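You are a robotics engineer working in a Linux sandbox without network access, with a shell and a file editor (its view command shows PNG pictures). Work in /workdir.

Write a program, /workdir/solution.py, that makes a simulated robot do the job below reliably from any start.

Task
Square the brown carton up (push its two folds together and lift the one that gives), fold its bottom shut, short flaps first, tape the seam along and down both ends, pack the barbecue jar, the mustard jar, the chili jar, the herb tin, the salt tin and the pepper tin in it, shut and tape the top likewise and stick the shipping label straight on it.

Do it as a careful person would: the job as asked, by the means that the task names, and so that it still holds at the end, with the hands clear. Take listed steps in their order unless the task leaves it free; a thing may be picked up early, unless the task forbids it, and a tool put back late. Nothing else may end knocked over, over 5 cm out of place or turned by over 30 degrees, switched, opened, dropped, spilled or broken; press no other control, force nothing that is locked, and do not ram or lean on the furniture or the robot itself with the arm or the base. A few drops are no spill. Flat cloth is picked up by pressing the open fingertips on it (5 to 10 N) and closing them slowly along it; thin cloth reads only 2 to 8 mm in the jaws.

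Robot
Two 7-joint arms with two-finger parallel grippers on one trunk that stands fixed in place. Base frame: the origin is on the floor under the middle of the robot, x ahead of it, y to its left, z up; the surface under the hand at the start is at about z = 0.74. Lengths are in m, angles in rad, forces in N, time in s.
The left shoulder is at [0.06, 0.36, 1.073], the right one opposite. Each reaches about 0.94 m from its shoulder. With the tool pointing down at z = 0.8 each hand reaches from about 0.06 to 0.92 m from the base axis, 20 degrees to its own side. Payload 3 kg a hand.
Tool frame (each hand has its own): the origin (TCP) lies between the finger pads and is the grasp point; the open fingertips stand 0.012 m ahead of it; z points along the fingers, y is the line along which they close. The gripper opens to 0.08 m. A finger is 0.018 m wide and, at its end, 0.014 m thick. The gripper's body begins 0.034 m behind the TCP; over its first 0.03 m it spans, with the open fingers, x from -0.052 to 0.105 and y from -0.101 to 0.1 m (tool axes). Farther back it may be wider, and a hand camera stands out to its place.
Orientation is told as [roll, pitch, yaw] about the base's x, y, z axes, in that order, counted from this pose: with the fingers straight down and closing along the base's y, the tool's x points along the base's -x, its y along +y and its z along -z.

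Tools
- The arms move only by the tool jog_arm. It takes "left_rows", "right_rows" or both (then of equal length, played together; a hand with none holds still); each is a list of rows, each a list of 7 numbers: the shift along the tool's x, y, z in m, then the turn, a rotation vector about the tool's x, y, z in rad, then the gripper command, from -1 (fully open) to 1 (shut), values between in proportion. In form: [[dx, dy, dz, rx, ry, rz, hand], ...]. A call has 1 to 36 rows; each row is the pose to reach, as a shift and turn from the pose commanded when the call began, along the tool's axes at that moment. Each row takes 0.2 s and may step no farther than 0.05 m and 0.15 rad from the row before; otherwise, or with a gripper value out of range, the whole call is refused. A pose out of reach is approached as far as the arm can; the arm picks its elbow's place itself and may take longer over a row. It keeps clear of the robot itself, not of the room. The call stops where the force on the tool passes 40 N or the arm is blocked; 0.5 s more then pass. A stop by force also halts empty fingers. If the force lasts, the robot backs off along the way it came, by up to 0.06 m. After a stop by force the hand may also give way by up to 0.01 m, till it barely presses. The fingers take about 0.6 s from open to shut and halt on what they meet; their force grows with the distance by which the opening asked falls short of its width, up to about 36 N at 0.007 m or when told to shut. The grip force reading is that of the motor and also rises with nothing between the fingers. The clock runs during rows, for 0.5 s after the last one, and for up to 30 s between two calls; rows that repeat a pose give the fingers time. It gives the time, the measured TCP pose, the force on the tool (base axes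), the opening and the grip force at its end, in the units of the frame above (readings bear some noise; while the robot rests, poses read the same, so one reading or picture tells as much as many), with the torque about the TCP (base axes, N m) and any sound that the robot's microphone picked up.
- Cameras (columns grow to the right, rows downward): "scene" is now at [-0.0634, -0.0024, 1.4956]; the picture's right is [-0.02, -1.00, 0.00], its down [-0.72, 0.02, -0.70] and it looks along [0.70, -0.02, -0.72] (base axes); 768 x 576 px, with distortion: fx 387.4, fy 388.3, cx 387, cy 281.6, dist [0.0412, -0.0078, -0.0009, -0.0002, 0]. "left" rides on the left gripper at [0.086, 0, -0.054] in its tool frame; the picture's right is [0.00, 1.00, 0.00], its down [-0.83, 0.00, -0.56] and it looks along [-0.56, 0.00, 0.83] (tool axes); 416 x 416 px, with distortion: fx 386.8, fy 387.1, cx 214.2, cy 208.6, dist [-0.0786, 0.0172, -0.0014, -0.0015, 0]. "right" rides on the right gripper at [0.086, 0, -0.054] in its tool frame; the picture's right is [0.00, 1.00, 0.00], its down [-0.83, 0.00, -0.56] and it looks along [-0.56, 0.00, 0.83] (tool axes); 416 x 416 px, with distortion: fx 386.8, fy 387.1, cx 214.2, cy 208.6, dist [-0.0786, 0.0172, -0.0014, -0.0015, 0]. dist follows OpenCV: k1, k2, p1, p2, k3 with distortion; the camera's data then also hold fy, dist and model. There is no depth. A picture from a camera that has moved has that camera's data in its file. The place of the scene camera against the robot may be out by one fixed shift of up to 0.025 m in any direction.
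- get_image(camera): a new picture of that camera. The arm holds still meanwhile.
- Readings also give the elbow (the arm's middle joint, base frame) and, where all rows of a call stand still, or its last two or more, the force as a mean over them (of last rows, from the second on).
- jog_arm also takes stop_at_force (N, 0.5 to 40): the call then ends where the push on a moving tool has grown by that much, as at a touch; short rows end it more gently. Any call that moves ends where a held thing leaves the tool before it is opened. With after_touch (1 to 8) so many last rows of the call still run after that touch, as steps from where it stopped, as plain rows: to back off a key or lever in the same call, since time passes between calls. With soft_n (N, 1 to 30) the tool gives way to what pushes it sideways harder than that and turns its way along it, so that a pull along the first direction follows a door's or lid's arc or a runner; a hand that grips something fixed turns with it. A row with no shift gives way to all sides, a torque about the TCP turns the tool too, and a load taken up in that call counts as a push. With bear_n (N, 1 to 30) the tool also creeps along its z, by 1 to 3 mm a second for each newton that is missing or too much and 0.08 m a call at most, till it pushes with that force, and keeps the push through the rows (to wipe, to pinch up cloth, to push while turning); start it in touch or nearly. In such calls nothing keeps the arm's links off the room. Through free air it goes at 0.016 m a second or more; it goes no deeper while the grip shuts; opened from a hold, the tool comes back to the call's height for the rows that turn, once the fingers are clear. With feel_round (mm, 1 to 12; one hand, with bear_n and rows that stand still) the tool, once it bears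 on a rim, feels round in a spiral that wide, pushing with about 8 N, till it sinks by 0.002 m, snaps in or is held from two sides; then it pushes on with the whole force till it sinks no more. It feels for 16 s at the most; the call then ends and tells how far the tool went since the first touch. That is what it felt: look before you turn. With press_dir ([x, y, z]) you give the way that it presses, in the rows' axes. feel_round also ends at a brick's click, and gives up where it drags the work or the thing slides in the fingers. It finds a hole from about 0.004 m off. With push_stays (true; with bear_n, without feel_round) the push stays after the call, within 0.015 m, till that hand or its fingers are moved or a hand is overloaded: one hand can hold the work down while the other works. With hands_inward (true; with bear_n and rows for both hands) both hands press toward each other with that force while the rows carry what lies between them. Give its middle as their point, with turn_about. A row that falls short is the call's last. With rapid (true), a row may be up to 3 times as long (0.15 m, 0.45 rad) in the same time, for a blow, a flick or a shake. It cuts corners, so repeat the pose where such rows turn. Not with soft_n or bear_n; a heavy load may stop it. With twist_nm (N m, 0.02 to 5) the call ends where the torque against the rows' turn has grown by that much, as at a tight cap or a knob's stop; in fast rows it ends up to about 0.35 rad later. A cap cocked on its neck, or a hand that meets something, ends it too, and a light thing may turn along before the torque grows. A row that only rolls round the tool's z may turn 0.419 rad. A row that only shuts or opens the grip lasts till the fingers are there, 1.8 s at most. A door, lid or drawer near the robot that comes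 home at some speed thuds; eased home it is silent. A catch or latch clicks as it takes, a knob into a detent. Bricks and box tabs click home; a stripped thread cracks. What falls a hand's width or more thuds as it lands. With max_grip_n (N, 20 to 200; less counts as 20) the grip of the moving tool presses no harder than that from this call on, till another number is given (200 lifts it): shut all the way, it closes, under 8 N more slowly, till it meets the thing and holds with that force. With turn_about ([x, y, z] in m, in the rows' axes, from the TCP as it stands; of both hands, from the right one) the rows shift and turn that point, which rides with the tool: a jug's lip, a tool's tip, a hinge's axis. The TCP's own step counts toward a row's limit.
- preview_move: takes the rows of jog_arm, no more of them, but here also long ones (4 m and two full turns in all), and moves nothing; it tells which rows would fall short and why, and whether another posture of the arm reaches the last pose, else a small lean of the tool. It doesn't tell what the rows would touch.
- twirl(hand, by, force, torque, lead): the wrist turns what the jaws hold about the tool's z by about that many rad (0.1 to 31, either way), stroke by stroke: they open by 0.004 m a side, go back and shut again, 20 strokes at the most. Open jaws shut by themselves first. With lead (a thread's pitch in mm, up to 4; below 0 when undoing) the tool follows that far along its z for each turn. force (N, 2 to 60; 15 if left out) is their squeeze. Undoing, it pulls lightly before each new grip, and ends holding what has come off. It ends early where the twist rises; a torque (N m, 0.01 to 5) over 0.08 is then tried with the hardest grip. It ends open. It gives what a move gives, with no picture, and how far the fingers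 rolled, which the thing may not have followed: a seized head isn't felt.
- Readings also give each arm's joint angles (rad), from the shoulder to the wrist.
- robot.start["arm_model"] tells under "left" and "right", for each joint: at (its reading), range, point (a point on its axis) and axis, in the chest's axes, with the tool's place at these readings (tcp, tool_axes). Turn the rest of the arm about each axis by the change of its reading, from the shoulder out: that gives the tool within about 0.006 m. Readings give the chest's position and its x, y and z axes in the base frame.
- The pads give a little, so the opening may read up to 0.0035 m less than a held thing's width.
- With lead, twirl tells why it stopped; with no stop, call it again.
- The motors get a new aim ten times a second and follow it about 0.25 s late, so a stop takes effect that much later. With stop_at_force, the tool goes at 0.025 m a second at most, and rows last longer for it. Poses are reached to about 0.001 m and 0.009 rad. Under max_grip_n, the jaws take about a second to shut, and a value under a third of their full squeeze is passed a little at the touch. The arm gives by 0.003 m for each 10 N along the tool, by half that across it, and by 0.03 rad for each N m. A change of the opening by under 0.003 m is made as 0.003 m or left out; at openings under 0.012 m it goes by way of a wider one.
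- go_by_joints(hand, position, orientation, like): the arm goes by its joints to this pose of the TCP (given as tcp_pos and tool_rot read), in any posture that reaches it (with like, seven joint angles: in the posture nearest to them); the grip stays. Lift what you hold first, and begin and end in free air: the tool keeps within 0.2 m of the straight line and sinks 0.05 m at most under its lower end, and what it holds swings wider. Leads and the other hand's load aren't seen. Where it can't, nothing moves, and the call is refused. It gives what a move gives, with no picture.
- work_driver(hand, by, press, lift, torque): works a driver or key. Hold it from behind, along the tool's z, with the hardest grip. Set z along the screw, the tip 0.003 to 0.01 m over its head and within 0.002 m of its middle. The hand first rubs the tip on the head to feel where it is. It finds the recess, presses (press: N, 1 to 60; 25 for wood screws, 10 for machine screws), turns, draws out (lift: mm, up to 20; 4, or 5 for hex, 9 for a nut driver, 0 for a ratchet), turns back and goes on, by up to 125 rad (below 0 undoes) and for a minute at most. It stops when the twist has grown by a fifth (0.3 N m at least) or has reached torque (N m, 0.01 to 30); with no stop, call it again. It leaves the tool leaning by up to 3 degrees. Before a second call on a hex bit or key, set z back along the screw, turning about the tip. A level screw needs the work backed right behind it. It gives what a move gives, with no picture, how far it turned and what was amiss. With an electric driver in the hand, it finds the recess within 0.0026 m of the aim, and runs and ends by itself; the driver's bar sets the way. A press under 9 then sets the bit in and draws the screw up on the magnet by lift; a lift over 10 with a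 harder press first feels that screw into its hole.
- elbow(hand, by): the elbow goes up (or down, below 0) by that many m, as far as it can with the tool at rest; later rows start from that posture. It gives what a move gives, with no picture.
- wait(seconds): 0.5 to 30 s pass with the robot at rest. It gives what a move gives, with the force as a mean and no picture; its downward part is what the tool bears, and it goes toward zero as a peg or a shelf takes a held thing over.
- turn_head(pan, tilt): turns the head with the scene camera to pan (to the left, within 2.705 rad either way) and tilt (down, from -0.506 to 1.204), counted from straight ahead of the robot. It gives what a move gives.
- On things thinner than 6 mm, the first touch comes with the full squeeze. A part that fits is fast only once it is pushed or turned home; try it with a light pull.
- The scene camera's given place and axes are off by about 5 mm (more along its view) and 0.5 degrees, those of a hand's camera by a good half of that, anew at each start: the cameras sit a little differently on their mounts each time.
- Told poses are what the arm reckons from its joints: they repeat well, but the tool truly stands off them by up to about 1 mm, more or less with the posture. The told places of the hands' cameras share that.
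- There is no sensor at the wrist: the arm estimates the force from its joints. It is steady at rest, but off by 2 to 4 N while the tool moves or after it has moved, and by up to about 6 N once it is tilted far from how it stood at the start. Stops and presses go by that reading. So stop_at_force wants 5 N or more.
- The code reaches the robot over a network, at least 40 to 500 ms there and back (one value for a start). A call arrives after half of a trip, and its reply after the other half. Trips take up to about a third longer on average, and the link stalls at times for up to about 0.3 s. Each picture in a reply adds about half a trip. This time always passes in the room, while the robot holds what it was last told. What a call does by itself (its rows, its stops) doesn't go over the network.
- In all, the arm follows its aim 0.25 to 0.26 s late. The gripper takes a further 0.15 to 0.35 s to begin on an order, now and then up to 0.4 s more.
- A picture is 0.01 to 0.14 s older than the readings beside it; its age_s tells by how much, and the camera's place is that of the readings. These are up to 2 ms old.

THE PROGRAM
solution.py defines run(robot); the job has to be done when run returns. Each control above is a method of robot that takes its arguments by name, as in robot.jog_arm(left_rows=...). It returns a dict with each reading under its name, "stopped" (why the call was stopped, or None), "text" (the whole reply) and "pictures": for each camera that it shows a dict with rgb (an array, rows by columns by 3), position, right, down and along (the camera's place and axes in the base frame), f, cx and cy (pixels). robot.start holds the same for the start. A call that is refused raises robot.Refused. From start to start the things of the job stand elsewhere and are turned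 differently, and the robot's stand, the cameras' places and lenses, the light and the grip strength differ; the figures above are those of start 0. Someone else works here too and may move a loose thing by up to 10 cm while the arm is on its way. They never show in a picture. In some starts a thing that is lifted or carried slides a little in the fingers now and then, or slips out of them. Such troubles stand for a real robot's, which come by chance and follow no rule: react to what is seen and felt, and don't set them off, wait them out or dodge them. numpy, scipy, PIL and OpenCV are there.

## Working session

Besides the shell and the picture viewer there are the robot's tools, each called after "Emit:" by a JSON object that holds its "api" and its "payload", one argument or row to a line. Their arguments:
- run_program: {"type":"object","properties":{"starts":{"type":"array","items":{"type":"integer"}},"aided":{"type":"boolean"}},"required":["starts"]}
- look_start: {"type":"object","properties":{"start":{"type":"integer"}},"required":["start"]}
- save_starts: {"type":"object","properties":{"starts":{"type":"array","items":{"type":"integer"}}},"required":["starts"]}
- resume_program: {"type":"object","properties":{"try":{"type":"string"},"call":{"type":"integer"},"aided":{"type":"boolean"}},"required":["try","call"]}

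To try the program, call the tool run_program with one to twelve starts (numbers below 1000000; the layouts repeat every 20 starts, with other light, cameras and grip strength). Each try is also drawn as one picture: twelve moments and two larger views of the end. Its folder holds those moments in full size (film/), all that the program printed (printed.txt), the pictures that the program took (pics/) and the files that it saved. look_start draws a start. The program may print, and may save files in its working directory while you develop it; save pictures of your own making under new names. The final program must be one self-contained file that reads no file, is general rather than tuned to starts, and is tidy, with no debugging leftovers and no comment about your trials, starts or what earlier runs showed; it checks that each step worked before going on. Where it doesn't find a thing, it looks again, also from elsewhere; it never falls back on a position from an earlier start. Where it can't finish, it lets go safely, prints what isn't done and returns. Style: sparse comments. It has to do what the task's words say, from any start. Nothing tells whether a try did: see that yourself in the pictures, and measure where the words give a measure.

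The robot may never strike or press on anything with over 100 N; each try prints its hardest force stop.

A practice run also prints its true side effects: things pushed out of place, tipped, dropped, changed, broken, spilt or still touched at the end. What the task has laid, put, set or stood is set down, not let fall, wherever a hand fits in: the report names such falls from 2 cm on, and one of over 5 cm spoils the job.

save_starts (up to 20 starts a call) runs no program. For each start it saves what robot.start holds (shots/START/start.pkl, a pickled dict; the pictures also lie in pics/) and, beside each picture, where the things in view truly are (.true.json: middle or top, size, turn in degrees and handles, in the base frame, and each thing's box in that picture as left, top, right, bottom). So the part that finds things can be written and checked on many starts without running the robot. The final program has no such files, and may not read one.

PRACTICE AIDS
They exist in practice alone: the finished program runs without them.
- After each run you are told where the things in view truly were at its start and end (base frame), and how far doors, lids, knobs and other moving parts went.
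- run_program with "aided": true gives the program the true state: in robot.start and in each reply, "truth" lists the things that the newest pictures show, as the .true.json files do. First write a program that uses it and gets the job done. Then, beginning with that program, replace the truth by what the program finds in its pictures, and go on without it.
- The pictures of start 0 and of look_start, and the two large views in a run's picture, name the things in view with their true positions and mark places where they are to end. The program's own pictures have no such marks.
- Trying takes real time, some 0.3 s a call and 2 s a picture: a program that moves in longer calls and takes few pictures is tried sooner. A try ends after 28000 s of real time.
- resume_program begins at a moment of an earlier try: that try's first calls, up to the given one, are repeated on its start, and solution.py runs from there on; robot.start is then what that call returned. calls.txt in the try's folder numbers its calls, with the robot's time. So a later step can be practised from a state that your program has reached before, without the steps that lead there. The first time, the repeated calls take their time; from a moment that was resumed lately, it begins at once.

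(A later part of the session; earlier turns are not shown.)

```bash
cd /workdir && sed -n 1,420p src/40_job.py
```

```text
class Job:
    """Every step looks first and can be taken up again after a trouble."""

    GRASP_DEPTH = 0.005
    HOVER = TABLE + 0.22

    def __init__(self, robot):
        self.bot = Bot(robot)
        self.eyes = Eyes(self.bot)
        self.shoulder = self.bot.arm["left"].point[1, :2]
        self.items, self.packed = {}, []
        self.table = self.leaflet = self.flat = self.site = self.box = self.gun = self.gun_home = self.label = None
        self.held, self.has_label = None, False

    def steps(self):
        return [("find the things", self.find_things),
                ("clear the work place", self.clear_site),
                ("square the carton up", self.square),
                ("stand the carton on its head", self.stand_up),
                ("turn the carton to the work place", self.line_up),
                ("fold the bottom shut", partial(self.shut, 112)),
                ("tape the bottom", self.tape),
                ("put the tape gun back", self.tidy_gun),
                ("turn the carton upright", self.flip),
                ("open the top flaps", self.open_top),
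                *(("pack the " + name, partial(self.pack, name)) for name in ITEMS),
                ("fold the top shut", partial(self.shut, 103)),
                ("tape the top", self.tape),
                ("put the tape gun back again", self.tidy_gun),
                ("stick the label on", self.stick_label),
                ("take the hands away", self.park)]

    def tried(self, name, action):
        try:
            action()
            return True
        except (Trouble, self.bot.robot.Refused) as trouble:
            print("%s: %s" % (name, trouble))
            return False

    def attempt(self, name, step):
        for _ in range(4):
            if self.tried(name, step):
                return True
            if not any(self.tried("let go", self.let_go) for _ in range(3)):
                break
        return False

    def let_go(self):
        """Puts down what the hands hold and lifts them clear."""
        bot = self.bot
        bot.sync(*HANDS)
        if self.held and bot.width("left") > 0.04:
            p, R = self.held
            bot.rise(p[2] + 0.18, ["left"])
            bot.travel((p + Z * 0.18, R))
            self.set_down(p, R)
        self.held = None
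        armed = self.gun_home and bot.w["right"] == SHUT and bot.width("right") > 0.014
        hands = ["left"] if armed else HANDS
        bot.go(**{h: [(None, None, min(bot.width(h) + 0.02, OPEN))] * 2 for h in (["left"] if self.has_label else hands)})
        bot.shift(**{h: (Z - bot.R[h][:, 2]) * 0.03 for h in hands}, step=0.02, may_stop=True)
        bot.rise(TABLE + 0.3, hands)
        if armed:
            self.return_gun()

    # Finding things

    def park(self, hands=HANDS):
        self.bot.rise(1.06, hands)
        self.bot.travel(**{h: (vec(0.3, 0, 1.13) + OUTWARD[h] * 0.5, down()) for h in hands})

    def seek(self, what, guess, stand, cameras, see, close=0.04):
        """Looks from a stand over the thing till it is where it was expected; else from higher up, then with the head."""
        for _ in range(4):
            stand(guess)
            found = see(self.eyes.look(*cameras), guess)
            if found and found.gap(guess) < close:
                return found
            if not found:
                self.bot.shift(**{h: Z * 0.12 for h in cameras}, may_stop=True)
                found = see(self.eyes.look(*cameras), guess)
            if not found:
                self.park(cameras)
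                found = see(self.eyes.look("scene"), guess)
            guess = found or guess
        raise Trouble("can't find " + what)

    def survey(self, what, see):
        """With the head, turned another way each time that it sees nothing."""
        for pan, tilt in ((0, 0.85), (0.3, 0.95), (-0.3, 0.95)):
            self.bot.call("turn_head", pan=pan, tilt=tilt)
            found = see(self.eyes.look("scene"))
            if found:
                return found
        raise Trouble("can't find " + what)

    def find_things(self):
        eyes = self.eyes
        self.park()
        self.flat = self.survey("the carton", lambda views: eyes.flat(views, Place(0.52, 0)))
        self.find_flat()
        self.park()
        views = [eyes.gauged_scene(self.flat)]

        def find(what, see):
            return see(views) or self.survey(what, see)

        table = self.table = find("the table", lambda v: eyes.table(v, Place(self.flat.x - 0.2, self.flat.y - 0.05)))
        self.gun = find("the tape gun", lambda v: eyes.gun(v, Place(*table.at(0.25, -0.3)[:2]), 0.3))
        self.leaflet = find("the leaflet", lambda v: eyes.leaflet(v, Place(*table.at(0.5)[:2])))
        self.label = find("the label", lambda v: eyes.label(v, Place(*self.gun.at(0.03, -0.19)[:2]), reach=0.2))
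        self.items = {name: find("the " + name, lambda v: eyes.item(v, name, self.item_spots())).xy for name in ITEMS}

        x = float(np.clip(min(max(table.x + 0.16, 0.52), self.leaflet.x - 0.225), 0.46, 0.57))
        y = float(np.clip(self.flat.y, np.interp(x, [0.46, 0.51, 0.54, 0.57], [-0.02, -0.06, -0.06, -0.03]), 0.02))
        self.site = Place(x, y, np.interp(x, [0.46, 0.5, 0.57], [37.5, 35, 23 - 50 * y]))  # where both arms reach every side

    def find_flat(self):
        def stand(flat):
            self.bot.rise(1.0)
            self.bot.travel(*((vec(flat.x - 0.15, flat.y + s * 0.14, 1.07), down(), OPEN) for s in (1, -1)))

        self.flat = self.seek("the flat carton", self.flat, stand, HANDS, self.eyes.flat, 0.06)

    def stand_over(self, box, lateral=0.165, up=0.216):
        if box.heading > 60:
            box, up = Place(box.x, box.y, 0, box.top), up + 0.06
        self.bot.rise(box.at(z=up - 0.1)[2])
        self.bot.travel(*((box.at(0, s * lateral, up), axes(-Z, s * box.side), OPEN) for s in (1, -1)))

    def stand_beside(self, box, hand="right"):
        out = box.side * OUTWARD[hand][1]
        self.bot.rise(box.at(z=0.1)[2], [hand])
        self.bot.travel(**{hand: (box.at(z=0.2) + out * 0.27, axes(-Z * cos(12) - out * sin(12), out), OPEN)})

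    def find_tube(self):
        self.box = self.seek("the squared carton", self.box, partial(self.stand_over, lateral=0.2, up=0.36), HANDS, self.eyes.tube)

    def find_box(self, flaps=None, hand=None):
        box = Place(*self.box.key(), self.box.top, self.box.flaps if flaps is None else flaps)
        stand, cameras = (partial(self.stand_beside, hand=hand), [hand]) if hand else (self.stand_over, HANDS)
        self.box = self.seek("the carton", box, stand, cameras, self.eyes.box)

    def find_gun(self):
        def stand(gun):
            self.bot.rise(self.HOVER, ["right"])
            self.bot.travel(right=(gun.at(-0.02, 0, 0.25), down(gun.heading), 0.06))

        self.gun = self.seek("the tape gun", self.gun, stand, ["right"], self.eyes.gun)

    def find_label(self):
        def stand(label):
            self.bot.rise(self.HOVER, ["right"])
            self.bot.travel(right=(label.at(-0.04, 0, FEEDER + 0.18), down(label.heading), 0.06))

        self.label = self.seek("the label", self.label, stand, ["right"], self.eyes.label)

    def item_spots(self):
        spots = self.table.world(lattice(np.arange(0, TABLE_DEPTH, 0.005), np.arange(-0.3, TABLE_HALF, 0.005), [0]))[:, :2]
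        return spots[self.gun.local(spots)[1] > 0.1]

    def find_item(self, name, leans):
        """Also notes where its neighbours are."""
        spots = self.item_spots()

        def see(views, _):
            for other in set(self.items) - {name, *self.packed}:
                found = self.eyes.item(views, other, spots[np.linalg.norm(spots - self.items[other], axis=1) < 0.13])
                if found and views[0].on_hand:
                    self.items[other] = found.xy
            return self.eyes.item(views, name, spots)

        self.items[name] = self.seek("the " + name, Place(*self.items[name]), lambda place: self.hover(name, place.xy, leans),
                                     ["left"], see).xy

    # Jars and tins

    def drag_path(self):
        """The flat carton goes clear of the gun first, then straight and level with the work place."""
        y = max(self.flat.y, self.gun.at(0.071, 0.03)[1] + 0.054 + FOLD + 0.07)
        keys = [self.flat.key(), (self.flat.x, y, self.flat.heading), (self.site.x, y, 0)]
        return [self.flat] + [Place(*k) for k in blend(keys, (0.012, 0.012, 3))]

    def in_the_way(self, p, spare=0.0):
        """Whether an item at p (or at each of them) would be hit by the carton or by a hand that works on it."""
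        s, l = self.site.local(p)
        hit = (np.hypot(s, l) < 0.275 + spare) | ((abs(s) < 0.08 + spare) & (abs(l) < 0.35 + spare))
        if self.box is None:
            for flat in self.drag_path():
                s, l = flat.local(p)
                hit |= np.hypot(np.maximum(abs(s) - 0.134, 0), np.maximum(abs(l) - FOLD, 0)) < 0.042 + spare
            hit |= (abs(s) < 0.14 + spare) & (abs(l) < FOLD + 0.10 + spare)
            hit |= (abs(s) < 0.06 + spare) & (abs(l) < FOLD + 0.175 + spare)
        return hit

    def others(self, name):
        return np.array([p for n, p in self.items.items() if n != name and n not in self.packed]).reshape(-1, 2)

    def free_spot(self, name):
        spots = self.table.world(lattice(np.arange(0.06, TABLE_DEPTH - 0.1, 0.01), np.arange(0, TABLE_HALF - 0.06, 0.01), [0]))[:, :2]
        reach = np.linalg.norm(spots - self.shoulder, axis=1)
        s, l = self.leaflet.local(spots)
        spots = spots[(reach > 0.35) & (reach < 0.74) & ((s < -0.07) | (l > 0.29)) & ~self.in_the_way(spots, 0.012)]
        room = np.linalg.norm(spots[:, None] - self.others(name), axis=2).min(axis=1, initial=1.0)
        if not (room > 0.08).any():
            raise Trouble("no room to set the %s aside" % name)
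        cost = np.linalg.norm(spots - self.items[name], axis=1) + 5 * np.maximum(0.1 - room, 0) + (room <= 0.08)
        return spots[np.argmin(cost)]

    def grasp_point(self, name, p):
        return np.r_[p, TABLE + ITEMS[name] - self.GRASP_DEPTH]

    def grasp(self, name, p, leans, like=-50):
        """How much room the hand lacks at an item at p, and the yaw and lean at which it lacks least."""
        rest = [(q, TABLE + ITEMS[n]) for n, q in self.items.items() if n != name and n not in self.packed]
        bearing = math.degrees(math.atan2(*(p - self.shoulder)[::-1]))

        def lack(yaw, lean):
            R = down(yaw) @ turn(Y, -lean)
            points = self.grasp_point(name, p) + HAND_POINTS @ R.T
            gaps = [np.hypot(np.maximum(np.linalg.norm(points[:, :2] - q, axis=1) - 0.026, 0),
                             np.maximum(points[:, 2] - top, 0)).min() for q, top in rest]
            s, l = self.leaflet.local(points)
            gaps.append(np.maximum(0.577 * (points[:, 2] - TABLE) - s, abs(l) - 0.21).min() - 0.012)
            if self.box is not None:
                s, l = self.box.local(points)
                gaps.append(np.maximum(abs(s) - 0.2, abs(l) - 0.165).min())
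            reach = norm(p - 0.21 * R[:2, 2] - self.shoulder)
            return max(0.008 - min(gaps), 0) + max(0.325 - reach, reach - 0.78, 0)

        options = [(lack(yaw, lean), yaw, lean) for yaw in bearing + np.arange(-170, 81, 10) for lean in leans]
        return min(options, key=lambda o: 2e4 * o[0] + abs(o[1] - like) + 5 * abs(o[2]))

    def hover(self, name, p, leans):
        _, yaw, lean = self.grasp(name, p, leans)
        self.bot.rise(self.HOVER, ["left"])
        self.bot.travel((np.r_[p, self.HOVER], down(yaw) @ turn(Y, -lean), 0.076))
        return yaw, lean

    def pick(self, name, leans):
        bot = self.bot
        yaw, lean = self.hover(name, self.items[name], leans)
        p = self.grasp_point(name, self.items[name])
        bot.go(p + Z * 0.04)
        if not self.eyes.item(self.eyes.look("left"), name, lattice(about(p[0], 0.008, 0.002), about(p[1], 0.008, 0.002))):
            raise Trouble("the %s has moved" % name)
        bot.go(p, stop_at_force=10)
        bot.grip(SHUT)
        if not 0.043 < bot.width("left") < 0.056:
            raise Trouble("missed the " + name)
        self.held = p, bot.R["left"]
        return yaw, lean

    def set_down(self, p, R):
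        """Lowers what the left hand holds till it stands, and lets go."""
        bot = self.bot
        bot.go((p + Z * 0.018, R), step=0.03)
        bot.go(p - Z * 0.003, step=0.003, stop_at_force=6, may_stop=True)
        bot.grip(max(bot.width("left"), 0.049) + 0.009)
        self.held = None
        bot.go([bot.p["left"] + Z * 0.02 - R[:, 1] * R[2, 1] * 0.02, np.r_[p[:2] - R[:2, 2] * 0.03, self.HOVER]])

    def set_aside(self, name):
        leans = range(-25, 26, 5)
        self.find_item(name, leans)
        spot = self.free_spot(name)
        yaw, lean = self.pick(name, leans)
        start = self.bot.p["left"]
        R = down(self.grasp(name, spot, [lean], yaw)[1]) @ turn(Y, -lean)
        way = start[:2] + np.linspace(0, 1, 30)[:, None] * (spot - start[:2])
        crowded = np.linalg.norm(way[:, None] - self.others(name), axis=2).min(initial=1.0) < 0.1
        lift = Z * (0.09 if crowded else 0.025)
        end = np.r_[spot, start[2]]
        self.bot.go([start + lift] * 2 + [(end + lift, R)] * 2, step=0.03)
        self.items[name] = spot
        self.set_down(end, R)

    def awkward(self, name):
        return self.grasp(name, self.items[name], [packing_lean(name)])[0] > 0.004

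    def clear_site(self):
        for name in sorted(self.items, key=lambda n: -self.items[n][1]):
            if self.in_the_way(self.items[name]) or self.awkward(name):
                self.set_aside(name)

    def is_packed(self, name):
        """Whether the left hand's camera sees it standing in the carton."""
        inside = self.box.world(lattice(about(0, 0.099, 0.003), about(0, 0.063, 0.003), [0]))[:, :2]
        return self.eyes.item(self.eyes.look("left"), name, inside, 0.006) is not None

    def pack(self, name):
        bot, leans = self.bot, [packing_lean(name)]
        self.stand_beside(self.box)
        self.find_item(name, leans)
        if self.awkward(name):
            self.set_aside(name)
            self.find_item(name, leans)
        self.pick(name, leans)
        high = TABLE + 0.17 + ITEMS[name]
        bot.rise(high, ["left"])
        self.find_box(hand="right")
        p, R = packing(self.box, name, self.GRASP_DEPTH)
        bot.travel((np.r_[p[:2], high], R))
        self.set_down(p, R)
        if not self.is_packed(name):
            raise Trouble("it doesn't stand in the carton")
        self.packed.append(name)

    # The carton

    def drag(self):
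        bot, path = self.bot, self.drag_path()
        if path[0].gap(path[-1]) < 0.01 and abs(path[0].heading) < 4:
            return
        left, right = ([(flat.at(0, s * 0.11, z + 0.009), axes(-Z, s * flat.side), 0.03) for flat in path]
                       for s, z in ((1, 0.0107), (-1, 0.0137)))
        bot.travel(raised(left[0], 0.16), raised(right[0], 0.16))
        bot.go(raised(left[0], 0.012), raised(right[0], 0.012))
        bot.go([left[0]] * 2 + left, [right[0]] * 2 + right, step=0.006)
        self.flat = path[-1]
        self.find_flat()
        if self.flat.gap(path[-1]) > 0.025 or abs(self.flat.heading) > 8:
            raise Trouble("the carton didn't come along")

    def square(self):
        bot, self.box = self.bot, None
        self.find_flat()
        self.drag()
        flat = self.flat

        def sweep(degrees, press):
            bot.play({"right": [squaring(flat, deg, press)[1] for deg in degrees]})

        left, right = squaring(flat, 2, firm=0.7)
        outside = moved(left, flat.side * 0.022), moved(right, -flat.side * 0.022)
        bot.travel(*(raised(pose, 0.16) for pose in outside))
        bot.go(*(raised(pose, 0.02) for pose in outside))
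        bot.go(*outside, step=0.01)
        bot.go(left, right, step=0.003)
        squeeze = (bot.force("left") - bot.force("right")) @ flat.side / 2
        if squeeze < 12:
            raise Trouble("the hands didn't meet the carton's folds")
        firm = min(0.7 + (32 - squeeze) / 40, 1.2)
        rising = [squaring(flat, deg, firm=firm) for deg in np.r_[2, 2, 2, 3.5:14:1.5, 16:107:3]]
        bot.play(dict(zip(HANDS, zip(*rising))))
        bot.go(right=squaring(flat, 107, 0.005)[1], step=0.002)
        p = bot.p["left"]
        bot.go([p + flat.side * 0.03 + Z * 0.02, p + flat.side * 0.07 + Z * 0.1,
                (p + flat.side * 0.22 + Z * 0.24, down(-45))])
        sweep(np.r_[110:134:3], 0.005)
        bot.wait(28)  # the creases need time to take the bend
        sweep(np.r_[131:99:-3], 0.001)
        sweep(np.r_[98:87:-3], -0.004)
        p = bot.p["right"]
        bot.go(right=[p - flat.side * 0.05 + Z * 0.03, p - flat.side * 0.08 + Z * 0.1], step=0.015)
        self.box = Place(*flat.at(0, FOLD - 0.11 - HALF_L)[:2], flat.heading)
        self.find_tube()

    def carry(self, keys, tilt, w, step=0.02):
        """Both hands' pinch through keys of (x, y, z, heading, half the gap, roll)."""
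        rows = [pinching(k[:3], -Place(0, 0, k[3]).side, k[4], k[5], tilt, w)
                for k in blend(keys, (step, step, step, 3, 0.004, 6))]
        self.bot.play(dict(zip(HANDS, zip(*rows))))

    def turn_over(self, start, end, headings, half, rolls, height, w):
        """Pinches the carton at start, rolls it at that height and sets it down with the pinch at end."""
        bot, tilt = self.bot, 12
        wide, tight = half + 0.022, half - 0.007

        def key(p, k, gap, z=None):
            return (*p[:2], p[2] if z is None else z, headings[k], gap, rolls[k])

        beside = pinching(start, -Place(0, 0, headings[0]).side, wide, rolls[0], tilt, w)
        bot.travel(*(raised(pose, 0.2) for pose in beside))
        bot.elbows_up()
        bot.go(*beside)
        self.carry([key(start, 0, wide), key(start, 0, tight)], tilt, w)
        self.carry([key(start, 0, tight), key(start, 0, tight, start[2] + 0.02), key(start, 0, tight, TABLE + height),
                    key(end, 1, tight, TABLE + height)], tilt, w, 0.012)
        bot.elbows_up()
        self.carry([key(end, 1, tight, TABLE + height), key(end, 1, tight, end[2] + 0.012)], tilt, w, 0.012)
        self.carry([key(end, 1, tight, end[2] + 0.012), key(end, 1, tight, end[2] - 0.002)], tilt, w, 0.003)
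        self.carry([key(end, 1, tight, end[2] - 0.002), key(end, 1, wide)], tilt, w)
        bot.shift(Z * 0.2, Z * 0.2)

    def stand_up(self):
        site, height = self.site, 0.135
        if not self.box.top:
            self.find_tube()
            tube, ahead = self.box, height - HALF_W - CARD
            self.turn_over(tube.at(z=height), vec(site.x + ahead, site.y, TABLE + FLAP + CARD / 2 + WALL / 2),
                           (tube.heading, 0), HALF_L + CARD, (55, -35), 0.21, 0.05)
            self.box = Place(site.x, site.y, 90, UPTURNED, STANDING)
        self.find_box()

    def line_up(self):
        """By the two short flaps."""
        bot, site = self.bot, self.site

        def hold(box, w, up=0.0):
            return [(box.at(s * (HALF_L + CARD / 2), 0, 0.061 + up), axes(-Z, s * box.side), w) for s in (1, -1)]

        self.find_box()
        path = [Place(*k, UPTURNED, STANDING) for k in blend([self.box.key(), site.key()], (0.015, 0.015, 5))]
        bot.travel(*hold(self.box, 0.04, 0.08))
        bot.go(*hold(self.box, 0.04), step=0.02)
        bot.grip(SHUT, SHUT)
        bot.play(dict(zip(HANDS, zip(*(hold(box, SHUT) for box in path)))))
        bot.grip(0.03, 0.03)
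        self.box = path[-1]
        self.find_box()
        if self.box.gap(site) > 0.02 or abs(self.box.heading - site.heading) > 6:
            raise Trouble("the carton didn't come along")

    def flip(self):
        site, height = self.site, 0.104
        if self.box.top == UPTURNED:
```

```bash
cd /workdir && sed -n 420,680p src/40_job.py; cat src/35_tape.py src/90_run.py
```

```text
        if self.box.top == UPTURNED:
            self.find_box()
            box = self.box
            self.turn_over(box.at(z=height - box.top), site.at(z=UPTURNED - height), (box.heading, site.heading),
                           HALF_W + CARD, (180, 0), 0.2, 0.07)
            self.box = Place(*site.key(), UPRIGHT, STANDING)
        self.find_box()

    # Flaps

    def flare(self, kind):
        bot = self.bot
        keys = [(12, 0.068, 12), (-60, 0.068, 0), (-108 if kind == "long" else -118, 0.06, 0)]
        arcs = [flap_arc(hinge, keys, inside=True) for hinge in hinges(self.box, kind)]
        bot.travel(*(raised(arc[0], 0.05) for arc in arcs))
        bot.go(*(arc[:1] + arc + arc[-1:] * 8 for arc in arcs), step=0.02)
        bot.go(*(raised(arc[-1], 0.12)[0] + n * 0.025 for arc, (_, n) in zip(arcs, hinges(self.box, kind))))

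    def fold_short(self, deep):
        bot, pair = self.bot, hinges(self.box, "short")
        arcs = [flap_arc(hinge, [(min(rest, 0) - 3, 0.066, 0), (10, 0.066, 5), (55, 0.062, 10), (deep, 0.052, 15)])
                for hinge, rest in zip(pair, self.box.flaps[2:])]
        n = min(map(len, arcs))
        arcs = [[arc[k] for k in np.linspace(0, len(arc) - 1, n).round().astype(int)] for arc in arcs]
        outside = [moved(arc[0], -inward * 0.014) for arc, (_, inward) in zip(arcs, pair)]
        bot.travel(*(raised(pose, 0.05) for pose in outside))
        bot.go(*outside, step=0.02)
        bot.go(*arcs, step=0.02)
        bot.wait(20)
        bot.go(*(flap_arc(hinge, [(deep, 0.052, 15), (45, 0.062, 10)]) for hinge in pair))

    def fold_long(self):
        """The left hand keeps the short flaps down until the right long flap lies on them."""
        bot, box = self.bot, self.box
        pair = hinges(box, "long")
        end = (90, 0.056, 42)
        arcs = [flap_arc(hinge, [(rest - 2, 0.064, 20), (0, 0.064, 30), (40, 0.056, 42), end])
                for hinge, rest in zip(pair, box.flaps[:2])]
        outside = [moved(arc[0], -inward * 0.025) for arc, (_, inward) in zip(arcs, pair)]
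        holder = fingers(box.at(0, 0.045, -0.009), -box.side, 10, OPEN)
        bot.travel(raised(holder, 0.1), raised(outside[1], 0.07))
        bot.go(raised(holder, 0.06), outside[1], step=0.025)
        bot.go(holder, step=0.01)
        bot.go(right=arcs[1], step=0.015)
        bot.go([moved(holder, Z * 0.075 + box.side * 0.015), raised(outside[0], 0.08), outside[0]])
        bot.go(arcs[0], step=0.015)
        bot.wait(25)
        bot.go(*(flap_arc(hinge, [end, (20, 0.058, 42)]) for hinge in pair))

    def expect(self, state, what):
        self.find_box(state)
        if np.any(abs(self.box.flaps - state) > (18, 18, 28, 28)):
            raise Trouble("the flaps aren't " + what)

    def shut(self, deep):
        self.find_box()
        if min(self.box.flaps[:2]) < 26:
            if max(self.box.flaps[:2]) > -42:
                self.flare("long")
                self.expect((*FLARED[:2], *self.box.flaps[2:]), "out of the way")
            if min(self.box.flaps[2:]) < 36:
                self.fold_short(deep)
                self.expect(TUCKED, "tucked in")
            self.fold_long()
            self.expect(FOLDED, "folded")

    def open_top(self):
        self.find_box()
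        if max(self.box.flaps[:2]) > -42:
            self.flare("long")
            self.expect((*FLARED[:2], *self.box.flaps[2:]), "open")
        self.flare("short")
        self.expect(OPENED, "open")

    # Tape

    def grip_gun(self, height, lean):
        bot = self.bot
        bot.go(right=(*on_gun(self.gun, 0.074, lean), 0.06))
        bot.go(right=self.gun.at(z=height), stop_at_force=15)
        bot.grip(right=SHUT)
        if not 0.014 < bot.width("right") < 0.028:
            raise Trouble("missed the tape gun")
        self.gun_home = self.gun_home or self.gun

    def slide_gun(self, to):
        """Moves the gun over the table by the top of its handle, where the hand passes over the label feeder."""
        bot, height = self.bot, FEEDER - 0.03
        self.grip_gun(height, 0)
        bot.go(right=on_gun(to, height, 0), step=0.008, angle=0.06)
        bot.grip(right=0.06)
        self.gun = to

    def feeder_overlap(self, gun):
        s, l = gun.local(self.label.world(lattice(about(0.026, 0.06, 0.01), about(0, 0.06, 0.01), [0])))
        return max(0.0, 0.11 + l[abs(s) < 0.045].max(initial=-1.0))

    def take_gun(self):
        self.find_label()
        self.find_gun()
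        aside = self.feeder_overlap(self.gun)
        if aside:
            self.slide_gun(Place(*self.gun.at(0, aside)[:2], self.gun.heading))
            self.find_gun()
        self.grip_gun(GUN_MID, GUN_LEAN)
        self.bot.go(right=self.gun.at(z=self.box.top + 0.13), step=0.03)

    def lift_gun(self):
        """Off whichever face of the carton the roller is at."""
        bot, box = self.bot, self.box
        R = bot.R["right"] @ turn(Y, GUN_LEAN)
        roller = bot.p["right"] + R @ ROLLER
        (s, l), z = box.local(roller), roller[2] - box.at()[2]
        if abs(l) < HALF_W and z < 0.06:
            rise = max(math.degrees(math.asin(min(R[2, 0], 1))), 52)
            s, z = (s, z + 0.015) if z > 0 else (0.15 if s > 0 else -0.16, z)
            bot.go(right=[gun_pose(box, s, z, rise), moved(gun_pose(box, s, 0.06, rise), -box.side * 0.05)], step=0.025)
        bot.rise(box.at(z=0.1)[2], ["right"])

    def return_gun(self):
        bot, home = self.bot, self.gun_home
        self.lift_gun()
        gun = self.gun = Place(*home.at(0, self.feeder_overlap(home))[:2], home.heading)
        bot.travel(right=on_gun(gun, self.box.top + 0.1))
        bot.go(right=gun.at(z=GUN_MID + 0.018))
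        bot.go(right=gun.at(z=GUN_MID - 0.002), step=0.003, stop_at_force=8, may_stop=True)
        bot.grip(right=0.06)
        bot.go(right=gun.at(z=0.074))
        if gun.gap(home) > 0.015:
            self.slide_gun(home)

    def tidy_gun(self):
        def astray():
            self.find_gun()
            return self.gun.gap(self.gun_home) > 0.025 or abs(self.gun.heading - self.gun_home.heading) > 12

        if self.gun_home and astray():
            self.take_gun()
            self.return_gun()
            if astray():
                raise Trouble("it isn't in its place")
        self.gun_home = None

    def press_seam(self):
        """Two fingers bring both long flaps down, closing with their arc so that they don't shove the box."""
        bot, box = self.bot, self.box
        rest = min(*box.flaps[:2], 80)
        r = float(np.clip((HALF_W + CARD * cos(rest) - 0.038) / sin(rest), 0.055, 0.072))
        arc = [(box.at(-0.07, 0, TIP + r * cos(deg) + CARD * (sin(deg) - 1)), axes(-Z, -box.d),
                2 * (HALF_W - r * sin(deg) + CARD * cos(deg))) for deg in np.linspace(rest, 93, 16)]
        bot.travel(raised(arc[0], 0.06))
        bot.go(raised(arc[0], 0.012), step=0.02)
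        bot.go(arc[0], step=0.005)
        bot.play({"left": [(p, R, w) for (p, R, _), (_, _, w) in zip(arc, arc[1:] + arc[-1:])]})
        bot.bear("left", 16, stays=True)

    def hold_box(self):
        """Beside the seam, out of the gun's way."""
        bot, box = self.bot, self.box
        pose = fingers(box.at(0, 0.06, 0.005), -box.side, 35, 0.075)
        bot.go([bot.p["left"] + Z * 0.03, moved(pose, Z * 0.06 + box.side * 0.05), raised(pose, 0.008)])
        bot.go(pose, step=0.004)
        bot.bear("left", 20, stays=True)

    def is_taped(self):
        """Along the seam and down both ends."""
        self.find_box()
        bot, box = self.bot, self.box
        if min(box.flaps) < 68:
            return False
        bot.travel(*((box.at(s * 0.2, 0, 0.13), axes(-Z, s * box.d)) for s in (1, -1)))
        parts = lattice(about(0.055, 0.055, 0.005), both(0.008), [0]), lattice([HALF_L + CARD], both(0.008), about(-0.026, 0.016, 0.004))
        return all(self.eyes.taped(view, box, part * (s, 1, 1)) > 0.85 for view, s in zip(self.eyes.look(*HANDS), (1, -1)) for part in parts)

    def tape(self):
        bot = self.bot
        if self.is_taped():
            return
        self.stand_beside(self.box)
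        self.press_seam()
        self.find_box(CLOSED, "right")
        self.take_gun()
        strip = TapeRun(bot, self.box)
        strip.start()
        self.hold_box()
        strip.along()
        strip.finish()
        self.lift_gun()
        bot.shift(left=Z * 0.1 + self.box.side * 0.05)
        self.return_gun()
        if not self.is_taped():
            raise Trouble("the tape doesn't cover the seam and both ends")

    # Label

    def take_label(self):
        bot = self.bot
        self.find_label()
        label = self.label
        edge = label_pose(label.at(0.007 - LABEL_L / 2, 0, FEEDER + 0.011), label.heading, 42, 0.04)
        bot.travel(right=moved(edge, Z * 0.08 - label.d * 0.04))
        bot.go(right=[moved(edge, -label.d * 0.04)] * 2 + [edge], step=0.015)
        bot.go(right=[(None, None, w) for w in (0.03, 0.02, 0.01, SHUT, SHUT)])
        bot.go(right=[edge[0] + Z * z - label.d * back for z, back in ((0.02, 0.005), (0.06, 0.01), (0.2, 0.02))], step=0.01)
        view = self.eyes.view("right")
        if np.mean(view.read("dark", label.world(lattice(about(0.02, 0.03, 0.005), both(0.02), [FEEDER]))) < 0.3) > 0.6:
            raise Trouble("it stayed on the feeder")
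        self.has_label = True

    def lay_label(self):
        """Its far end first; the left hand pins that while the right one slides off the near end."""
        bot = self.bot
        self.find_box(hand="left")
        box = self.box
        far = box.at(LABEL_L / 2 + 0.008, -0.04)

        def laying(up, pitch, r=0.112):
            return label_pose(far + r * (Z * sin(up) - box.d * cos(up)) - Z * 0.001, box.heading, pitch, SHUT)

        pin = fingers(far - box.d * 0.02 + Z * 0.003, -box.d, 15)
        bot.repose("right", *raised(laying(66, 56), 0.08)[:2], -0.3)
        bot.travel(moved(pin, Z * 0.1 + box.d * 0.08 + box.side * 0.05))
        bot.go(right=raised(laying(66, 56), 0.02))
        bot.go(right=[laying(66, 56), laying(45, 56), laying(25, 56, 0.109)], step=0.008)
        bot.go(raised(pin, 0.015))
        bot.go(pin, step=0.005)
        bot.bear("left", 10, stays=True)
        bot.grip(right=0.012)
        self.has_label = False
        bot.shift(right=-box.d * 0.025, step=0.003)
        bot.shift(right=Z * 0.1 - box.d * 0.03 - box.side * 0.1)
        bot.travel(right=(vec(0.35, -0.45, 1.1), down()))
        bot.go(raised(pin, 0.015))

    def label_on_box(self):
        self.find_box()
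        box = self.box
        label = self.eyes.label(self.eyes.look(*HANDS), Place(*box.at(0, -0.04)[:2], box.heading), UPRIGHT, 0.06)
        return label if label and np.all(np.abs(box.local(label.xy)) < (HALF_L, HALF_W)) else None

    def press_label(self, label):
        dabs = []
        for s in about(0, 0.045, 0.015)[::-1]:
            pose = fingers(label.at(s, 0, UPRIGHT), -label.d, 0, 0.025)
            dabs += [raised(pose, 0.012), raised(pose, -0.003), raised(pose, -0.003), raised(pose, 0.012)]
        self.bot.travel(raised(dabs[0], 0.08), (vec(0.35, -0.45, 1.1), down()))
        self.bot.go(raised(dabs[0], 0.01))
        self.bot.go(dabs, step=0.008)

    def stick_label(self):
        if not self.has_label and not self.label_on_box():
            self.take_label()
        if self.has_label:
            self.lay_label()
        self.press_label(Place(*self.box.at(0, -0.04)[:2], self.box.heading))
        label = self.label_on_box()
        if not label or abs(label.heading - self.box.heading) > 6:
            raise Trouble("it doesn't lie straight on the carton")


class TapeRun:
    """One strip: up the far wall, back along the seam and down the near wall.

    A key is (s, z, rise, force, facing): the roller's place, the handle's rise, the push and the degrees by
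    which the pressed face's normal is turned from up. The faces are placed by the force that they give."""

    END = HALF_L + CARD
    TAIL = 0.046

    def __init__(self, bot, box):
        self.bot, self.box = bot, box
        self.proud = {90: 0.0, 0: 0.0, -90: 0.0}
        self.key = self.free = self.width = None

    def normal(self, facing):
        return Z * cos(facing) + self.box.d * sin(facing)

    def give(self, rise, facing):
        lever = np.cross(gun_pose(self.box, 0, 0, rise)[0] - self.box.at(), self.normal(facing))
        return 0.0004 + 0.0004 * abs(sin(facing)) + 0.03 * norm(lever) ** 2

    def pose(self, s, z, rise, force, facing):
        s += np.interp(s, [-0.1, 0.1], [-self.proud[-90], self.proud[90]])
        return moved(gun_pose(self.box, s, z + self.proud[0], rise), -self.normal(facing) * force * self.give(rise, facing))

    def roll(self, *keys):
        self.bot.play({"right": [self.pose(*k) for k in blend([self.key, *keys], (0.008, 0.006, 3, 2, 23))]})
        self.key = keys[-1]

    def felt(self):
        return (self.bot.force("right") - self.free) @ self.normal(self.key[4])

    def pried(self):
        return self.bot.width("right") - self.width

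    def push(self, more):
        _, _, rise, _, facing = self.key
        self.proud[facing] -= np.clip(more * self.give(rise, facing), -0.005, 0.005)
        self.roll(self.key)

    def settle(self, slack=1.8):
        """To the key's force, or to less where the handle pries the grip open."""
        for _ in range(7):
            lack = (self.key[3] if self.pried() < 0.0003 else 6) - self.felt()
            if abs(lack) < slack or (lack > 0 and self.pried() > 0.0015):
                return
            self.push(0.8 * lack)
        raise Trouble("the roller doesn't find the carton")

    def catch(self):
        """Pushes harder till the tape is heard to take."""
        for _ in range(9):
            if self.bot.heard("rip") or self.pried() > 0.0005 or self.felt() > 8:
                return
            self.push(1.2)
        raise Trouble("the roller doesn't find the carton")

    def start(self):
        bot, wall = self.bot, self.END + ROLLER_R
        self.key = (wall + 0.012, -self.TAIL, 88, 0, 90)
        bot.travel(right=self.pose(wall + 0.012, 0.03, 85, 0, 90))
        bot.settle("right", 0.0, 1)  # turns the shoulder out of the handle's way
        bot.go(right=self.pose(*self.key), step=0.02)
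        self.free, self.width, bot.sounds = bot.force("right"), bot.width("right"), ""
        self.roll((wall, -self.TAIL, 90, 5, 90))
        self.catch()
        if self.pried() < 0.0003 and self.felt() < 7:
            self.push(1.2)
        self.roll((wall, -0.018, 90, 5, 90))
        self.catch()
        self.roll((wall, -0.002, 90, 5, 90), (wall - 0.01, ROLLER_R + 0.002, 88, 0, 45), (self.END - 0.009, ROLLER_R + 0.002, 84, 0, 0))
        self.free = np.r_[self.free[:2], min(self.free[2], bot.force("right")[2])]
        self.roll((self.END - 0.009, ROLLER_R, 84, 8, 0))
        self.settle()
        self.roll((self.END - 0.03, ROLLER_R, 80, 8, 0))
        self.settle()

    def along(self):
        for s, rise in ((0.085, 58), (0.02, 48), (-0.05, 44), (0.015 - self.END, 42)):
            self.roll((s, ROLLER_R, rise, 8, 0))
            self.settle()

    def finish(self):
        """The roller comes off the edge before it presses again; it would wedge on it otherwise."""
        bot, wall = self.bot, -self.END - ROLLER_R
        self.roll((-self.END, ROLLER_R, 38, 8, 0), (wall - 0.003, 0.002, 30, 0, -45), (wall - 0.006, -0.012, 25, 0, -90))
        self.free = bot.force("right")
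        for z, force in ((-0.012, 6), (-0.03, 6.5), (-self.TAIL, 6.5)):
            self.roll((wall, z, 23, force, -90))
            self.settle()
        bot.heard("snap")
        for rise in (46, 52, 57, 62):
            self.roll((wall, -self.TAIL, rise, 5, -90))
            if bot.heard("snap"):
                break


def run(robot):
    job = Job(robot)
    steps = job.steps()
    for k, (name, step) in enumerate(steps):
        if not job.attempt(name, step):
            print("Not done: " + ", ".join(name for name, _ in steps[k:]))
            return
```

```bash
cd /workdir && cat src/28_view.py src/29_shapes.py src/30_eyes.py
```

```text
# Log of red and of blue over green, with the table as white: under glare, in full; the tolerance; the brightness.
COLOURS = {"white": ((0.0, 0.03), (0.03, -0.04), 0.08, (0.5, 9)),
           "paper": ((0.0, 0.01), (-0.09, 0.08), 0.11, (0.62, 9)),
           "dark": ((0.02, 0.0), (-0.06, 0.1), 0.1, (0, 0.52)),
           "card": ((0.16, -0.23), (0.27, -0.42), 0.075, (0.05, 1.15)),
           "tape": ((0.33, -0.5), (0.44, -0.85), 0.09, (0.2, 1.2)),
           "barbecue jar": ((0.2, 0.02), (0.6, -0.11), 0.11, (0.1, 0.66)),
           "mustard jar": ((0.2, -0.95), (0.26, -2.2), 0.13, (0.4, 9)),
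           "chili jar": ((0.75, -0.03), (1.35, -0.35), 0.18, (0.35, 9)),
           "herb tin": ((-0.22, -0.13), (-0.68, -0.5), 0.14, (0.15, 1.1)),
           "salt tin": ((-0.2, 0.3), (-0.55, 0.65), 0.15, (0.25, 9))}
COLOURS["pepper tin"], COLOURS["red"] = COLOURS["dark"], COLOURS["chili jar"]


def lattice(*spans):
    return np.stack(np.meshgrid(*spans, indexing="ij"), -1).reshape(-1, len(spans)).astype(float)


def about(middle, reach, step):
    return middle + np.arange(-round(reach / step), round(reach / step) + 1) * step


def ring(s, l, z, r, degrees=range(0, 360, 15)):
    return np.array([(s + r * cos(a), l + r * sin(a), z) for a in degrees])


def whiteness(rgb):
    """The colour of the table, which is the brightest wide thing in view."""
    pixels = np.asarray(rgb, float).reshape(-1, 3)
    pixels = pixels[pixels[:, 2] >= np.percentile(pixels[:, 2], 75)]
    unclipped = pixels[pixels.max(axis=1) < 250]
    tint = np.median(unclipped if len(unclipped) > 500 else pixels, axis=0)
    return tint * np.median(pixels[:, 2]) / tint[2]


class View:
    """One picture without its distortion; hidden holds the corners of convex things that block the sight."""

    def __init__(self, picture, white, shift, hidden=()):
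        self.focal, self.centre = vec(picture["f"], picture["fy"]), vec(picture["cx"], picture["cy"])
        self.axes = np.array([picture[k] for k in ("right", "down", "along")], float)
        self.origin = np.array(picture["position"], float) + shift @ self.axes
        K = np.vstack([np.c_[np.diag(self.focal), self.centre], Z])
        rgb = np.asarray(picture["rgb"], np.float32)
        full = cv2.undistort(np.dstack([rgb, np.ones_like(rgb[..., 0])]), K, np.array(picture["dist"], float))
        self.rgb = cv2.GaussianBlur(full[..., :3], (0, 0), 0.8) / white.astype(np.float32) + 0.01
        self.tint = np.log(self.rgb[..., [0, 2]] / self.rgb[..., 1:2])
        self.seen = cv2.erode((full[..., 3] > 0.99) * (1 - self.cover(hidden)), np.ones((5, 5)), borderValue=0)
        self.layers, self.on_hand = {}, len(hidden) > 0

    def project(self, points):
        q = (points - self.origin) @ self.axes.T
        return q[..., :2] / np.maximum(q[..., 2:], 0.02) * self.focal + self.centre

    def cover(self, parts):
        mask = np.zeros(self.rgb.shape[:2], np.uint8)
        for part in parts:
            cv2.fillConvexPoly(mask, cv2.convexHull(self.project(part).round().astype(np.int32)), 1)
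        return mask

    def layer(self, colours):
        """How well each pixel has one of the colours, from 0 to 1."""
        if colours not in self.layers:
            light, likes = self.rgb.max(axis=2), []
            for name in colours.split(", "):
                a, b, tolerance, (low, high) = COLOURS[name]
                line, off = np.subtract(b, a), self.tint - a
                off = np.linalg.norm(off - np.clip(off @ line / (line @ line), 0, 1)[..., None] * line, axis=2)
                lit = np.clip(np.minimum(light - low, high - light) / 0.1 + 0.5, 0, 1) if low else np.clip((high - light) / 0.1 + 0.5, 0, 1)
                likes.append(lit / (1 + (off / np.hypot(tolerance, 0.01 / light)) ** 6))
            self.layers[colours] = np.max(likes, axis=0).astype(np.float32)
        return self.layers[colours]

    def pick(self, image, pixels):
        u, v = pixels.round().astype(int).T
        return image[np.clip(v, 0, image.shape[0] - 1), np.clip(u, 0, image.shape[1] - 1)].T

    def read(self, colours, points):
        """The layer at points in space; NaN where they are out of sight."""
        pixels = self.project(points)
        return np.where(self.pick(self.seen, pixels), self.pick(self.layer(colours), pixels), np.nan)

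    def outline(self, parts):
        """Points on the rim of what the parts cover, as weights of their corners, and the rim's outward normals."""
        corners, first, mixes, normals = self.project(np.vstack(parts)), 0, [], []
        for part in parts:
            hull = first + cv2.convexHull(corners[first:first + len(part)].astype(np.float32), returnPoints=False).ravel()
            first += len(part)
            for i, j in zip(hull, np.roll(hull, -1)):
                du, dv = corners[j] - corners[i]
                length = math.hypot(du, dv)
                n = math.ceil(min(length, 900) / 5) if length > 0.7 else 0
                mix = np.zeros((n, len(corners)))
                mix[:, j] = (np.arange(n) + 0.5) / max(n, 1)
                mix[:, i] = 1 - mix[:, j]
                mixes.append(mix)
                normals += [(dv / length, -du / length) for _ in range(n)]
        mix, normals = np.vstack(mixes), np.array(normals).reshape(-1, 2)
        beside = mix @ corners + 2.5 * normals
        keep = self.pick(self.cover(parts) * self.seen, beside) == 0
        return mix[keep], normals[keep]

    def edges(self, colours, pixels, normals, reach):
        """How far along each normal the colour ends, and how clearly."""
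        if not len(pixels):
            return np.zeros((2, 0))
        steps = np.arange(-reach - 4, reach + 5)
        u, v = (pixels[:, None] + steps[:, None] * normals[:, None]).astype(np.float32).transpose(2, 0, 1)
        like, seen, rgb = (cv2.remap(image, u, v, cv2.INTER_LINEAR) for image in (self.layer(colours), self.seen, self.rgb))
        drop = np.maximum(like[:, :-8] + like[:, 2:-6] - like[:, 6:-2] - like[:, 8:], 0) / 2 * seen[:, 8:] * seen[:, :-8]
        slope = np.linalg.norm(rgb[:, 2:] - rgb[:, :-2], axis=2)[:, 2:-2]
        k = np.argmax(drop * np.sqrt(slope[:, 1:-1]) / (1 + (steps[4:-4] / reach) ** 2), axis=1)
        rows = np.arange(len(k))
        a, b, c = (slope[rows, k + i] for i in range(3))
        return k - reach + np.clip((c - a) / np.maximum(2 * (2 * b - a - c), 1e-3), -1, 1), drop[rows, k]


def fit(views, colours, shape, start, spread, reaches=(24, 12, 6, 3)):
    """Changes the numbers of a shape till its outline lies on the colour's edges; also gives the share that does."""
    q, spread = np.array(start, float), np.array(spread, float)
    for reach in np.repeat(reaches, 2):
        parts = shape(*q)
        corners = np.array([np.vstack(parts)] + [np.vstack(shape(*(q + d))) for d in np.diag(spread * 0.01)])
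        rows = []
        for view in views:
            mix, normals = view.outline(parts)
            pixels = mix @ view.project(corners)
            rates = ((pixels[1:] - pixels[0]) * normals).sum(axis=2).T / 0.01
            rows.append(np.column_stack([*view.edges(colours, pixels[0], normals, reach), view.pick(view.seen, pixels[0]), rates]))
        rows = np.vstack(rows)
        (gaps, clear, seen), rates, step = rows.T[:3], rows[:, 3:], np.zeros(len(q))
        for scale in (reach, reach / 2, reach / 4):
            weight = (seen * clear ** 2 / (1 + ((gaps - rates @ step) / scale) ** 2) ** 2 / scale ** 2)[:, None] * rates
            step = np.linalg.solve(weight.T @ rates + np.eye(len(q)), weight.T @ gaps + (start - q) / spread)
        q += step * spread
    return q, seen @ ((clear > 0.3) & (abs(gaps - rates @ step) < 2)) / max(seen.sum(), 0.4 * len(seen), 10)


def placed(spots, points):
    """The points of a thing for each of its spots (x, y, heading)."""
    (a, b, z), (c, s) = points.T, (f(np.radians(spots[:, 2:])) for f in (np.cos, np.sin))
    return np.stack([spots[:, :1] + a * c - b * s, spots[:, 1:2] + a * s + b * c, TABLE + z + 0 * c], -1)


def locate(marks, spots):
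    """The best of the spots for marks of (view, colours, wanted or not, points), and its score up to 1."""
    scores = []
    for view, colours, wanted, points in marks:
        like = view.read(colours, placed(spots, points))
        scores.append(np.nan_to_num(like if wanted else 1 - like, nan=0.3).mean(axis=1))
    score = np.prod(scores, axis=0) ** (2 / len(marks))
    best = (score >= score.max() * 0.97) & (np.linalg.norm(spots[:, :2] - spots[score.argmax(), :2], axis=1) < 0.03)
    return Place(*spots[best].mean(axis=0)), float(score.max())


def fit_at(views, colours, shape, place, rest, spread, reaches=(24, 12, 6, 3)):
    return fit(views, colours, shape, (*place.key(), *rest), (0.03, 0.03, 8, *spread), reaches)


def search(views, colours, shape, guess, rest=(), spread=(), reach=0.14, turns=30, margin=0.01):
    """Fits a shape of (x, y, heading, *rest) at the guess or, failing that, anywhere within reach of it."""
    near = fit_at(views, colours, shape, guess, rest, spread)
    if near[1] > 0.75:
        return near
    marks, parts = [], shape(*guess.key(), *rest)
    for view in views:
        mix, normals = view.outline(parts)
        some = slice(None, None, len(mix) // 40 + 1)
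        for wanted, by in ((True, -margin), (False, margin)):
            points = mix[some] @ np.vstack(parts) + normals[some] @ view.axes[:2] * by
            marks.append((view, colours, wanted, np.column_stack([*guess.local(points), points[:, 2] - TABLE])))
    spots = lattice(about(guess.x, reach, margin), about(guess.y, reach, margin), about(guess.heading, turns, 10))
    far = fit_at(views, colours, shape, locate(marks, spots)[0], rest, spread, (12, 6, 3))
    return near if near[1] >= far[1] else far


PAD_OUTLINE = np.array([(x, y, 9.6) for x, y in ((8.2, 30), (8.2, -0.5), (0.2, -0.6), (-4, -0.5), (-7.6, 0.3), (-14, 2.8),
                                                  (-29, 9.1), (-29, 40))]) / 1000  # as the hand's camera sees it
FINGER = lattice((-0.012, 0.012), (-0.001, 0.03), (-0.03, 0.013))
TABLE_DEPTH, TABLE_HALF = 0.7, 0.7


def both(half):
    return -half, half


def flat_shape(x, y, heading):
    return [Place(x, y, heading).world(lattice(both(0.1362), both(FOLD - 0.002), (0.001, 0.0115)))]


def walls(*along):
    """Corners of the four walls, which meet at their inner faces."""
    return np.vstack([lattice(both(HALF_L + a), both(HALF_W + CARD - a), along) for a in (0, CARD)])


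def tube_shape(x, y, heading, lean):
    l, z, s = walls(*both(0.1362)).T
    return [Place(x, y, heading).world(np.c_[s, l + z * sin(lean), z + HALF_W + CARD])]


def box_shape(top, x, y, heading, skew, *flaps):
    """The flaps are the left and the right long one, then the far and the near short one."""
    parts = [walls(-top, -0.003)]
    long, short = (HALF_W, 0.002, HALF_L - 0.0025), (HALF_L, 0.0062, HALF_W - 0.0025)
    for inward, (off, below, half), deg in zip((-Y, Y, -X, X), (long, long, short, short), flaps):
        frame = [Z * cos(deg) + inward * sin(deg), Z * sin(deg) - inward * cos(deg), np.cross(Z, inward)]
        parts.append(lattice((0, 0.0857), both(CARD / 2), both(half)) @ frame - inward * (off + CARD / 2) - Z * below)
    return [Place(x, y, heading, top).world(part + part[:, 1:2] * X * sin(skew)) for part in parts]


def gun_shape(x, y, heading):
    """The red parts: the roll's hub and the handle."""
    gun = Place(x, y, heading)
    return [gun.world(ring(0.0677, 0.026, 0.058, 0.0352)), gun.world(lattice((-0.117, 0.01), both(0.0104), (0.014, 0.046)))]


def label_shape(z, x, y, heading):
    return [Place(x, y, heading).world(lattice(both(LABEL_L / 2), both(LABEL_W / 2), [z]))]


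def table_shape(x, y, heading):
    return [Place(x, y, heading).world(lattice((0, TABLE_DEPTH), both(TABLE_HALF), (-0.025, 0)))]


def finger_shape(p, R, w, outline):
    return [p + (outline + Y * w / 2) * (1, s, 1) @ R.T for s in (1, -1)]


class Eyes:
    """Finds things in views; each finder gives None for a thing that it doesn't see."""

    def __init__(self, bot):
        self.bot = bot
        self.white, self.shifts = {}, {camera: [] for camera in ("scene", *HANDS)}

    def look(self, *cameras):
        return [self.view(camera) for camera in cameras]

    def view(self, camera, gauge=None):
        """The camera's true place is gauged on the outline of something known: a hand's on its open fingertips."""
        bot, hidden = self.bot, []
        picture = bot.call("get_image", camera=camera)["pictures"][camera]
        white, shifts = self.white.setdefault(camera, whiteness(picture["rgb"])), self.shifts[camera]
        if camera in HANDS:
            pose = bot.pos(camera), bot.rot(camera), bot.width(camera)
            hidden = finger_shape(*pose, FINGER)
            if pose[2] > 0.074 and len(shifts) < 9:
                gauge = "dark", finger_shape(*pose, PAD_OUTLINE), (0.004, 0.004, 0.006)
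        if gauge:
            colours, parts, spread = gauge
            raw = View(picture, white, np.zeros(3))
            shift, share = fit([raw], colours, lambda *by: [part - by @ raw.axes for part in parts], (0, 0, 0), spread)
            if share > 0.3 and norm(shift / spread) < 4:
                shifts.append((share, *shift))
        best = sorted(shifts)[len(shifts) // 2:] or [(0, 0, 0, 0)]
        return View(picture, white, np.median(best, axis=0)[1:], hidden)

    def gauged_scene(self, flat):
        return self.view("scene", ("card", flat_shape(*flat.key()), (0.012, 0.012, 0.012)))

    def table(self, views, guess):
        q, share = search(views, "white", table_shape, guess, reach=0.2, turns=20, margin=0.02)
        return Place(*q) if share > 0.25 else None

    def flat(self, views, guess):
        q, share = search(views, "card", flat_shape, guess, reach=0.3, turns=40, margin=0.02)
        return Place(*q) if share > 0.5 else None

    def tube(self, views, guess):
        q, share = search(views, "card", tube_shape, guess, [0], [8])
        return Place(*q[:3]) if share > 0.45 and abs(q[3]) < 15 else None

    def box(self, views, guess):
        """Where the outline doesn't fit the flaps that are expected, other angles are tried for each."""
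        def fitted(how, place, flaps):
            return how(views, "card, tape", partial(box_shape, guess.top), place, (0, *flaps), (2, *(15 if a < 88 else 1 for a in flaps)))

        q, share = fitted(partial(search, turns=60), guess, guess.flaps)
        for k, deg in lattice(range(4), (-60, 0, 45, 90)) if share < 0.75 else ():
            other = fitted(fit_at, Place(*q[:3]), np.where(np.arange(4) == k, deg, q[4:]))
            if other[1] > share + 0.03:
                q, share = other
        return Place(*q[:3], guess.top, q[4:]) if share > 0.55 else None

    def gun(self, views, guess, reach=0.16):
        q, share = search(views, "red", gun_shape, guess, reach=reach, turns=90)
        return Place(*q) if share > 0.55 else None

    def label(self, views, guess, z=FEEDER, reach=0.16):
        q, share = search(views, "paper", partial(label_shape, z), guess, reach=reach, turns=50, margin=0.008)
        return Place(*q) if share > 0.5 else None

    def leaflet(self, views, guess):
        """By the pattern of its nine drawings; gives the middle of its lower edge."""
        drawings = np.vstack([lattice((0.156, 0.055, -0.05), (0.226, 0.139)), (-0.154, 0.228), (0.107, 0.05), (-0.1, 0.05)])
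        paper = np.vstack([lattice((0.205, 0.106, 0.002, -0.102, -0.2), (0.226,)), lattice((0.205, -0.115, -0.155, -0.195), (0.139,)),
                           lattice((0.18, 0.03, -0.025, -0.18), (0.03, 0.07)), lattice((0.16, 0.055), (0.093, 0.183))])
        drawings = (drawings[:, None] + lattice(both(0.014), both(0.01))).reshape(-1, 2)
        l, up = np.vstack([drawings, paper, paper]).T
        bright = np.arange(len(l)) >= len(drawings)
        spots = lattice(about(guess.x, 0.2, 0.008), about(guess.y, 0.3, 0.008), about(guess.heading, 24, 4))
        view = views[0]
        blue = view.pick(view.rgb[..., 2], view.project(placed(spots, np.c_[up * sin(30), l, up * cos(30)])))
        match = (blue[:, bright].mean(axis=1) - blue[:, ~bright].mean(axis=1)) * bright.std() / (blue.std(axis=1) + 0.01)
        return Place(*spots[match.argmax()]) if match.max() > 0.75 else None

    def item(self, views, name, spots, base=0.0):
        """By its lid, at one of the spots; the lid's far rim tells it from the body, which has the same colour."""
        view, z = views[0], base + ITEMS[name]
        away = np.degrees(np.arctan2(*(spots - view.origin[:2]).T[::-1]))
        lid = np.vstack([ring(0, 0, z, 0.019, range(0, 360, 30)), ring(0, 0, z, 0.008, range(0, 360, 90))])
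        place, score = locate([(view, name, True, lid), (view, name, False, ring(0, 0, z, 0.032, range(-105, 106, 15)))], np.c_[spots, away])
        q, share = fit([view], name, lambda x, y: [ring(x, y, TABLE + z, 0.0247)], (place.x, place.y), (0.005, 0.005), (6, 3))
        return Place(*q) if score > 0.55 and share > 0.3 else None

    def taped(self, view, box, points):
        """The share of the points on the carton that have another colour than the card on both sides."""
        pixels = [view.project(box.world(points + Y * l)) for l in (0, -0.048, 0.048)]
        middle, *sides = (np.c_[view.pick(view.tint, p).T, 0.2 * np.log(view.pick(view.rgb[..., 1], p))] for p in pixels)
        return np.mean((np.linalg.norm(middle - sides, axis=2).min(axis=0) > 0.08) * view.pick(view.seen, pixels[0]))
```

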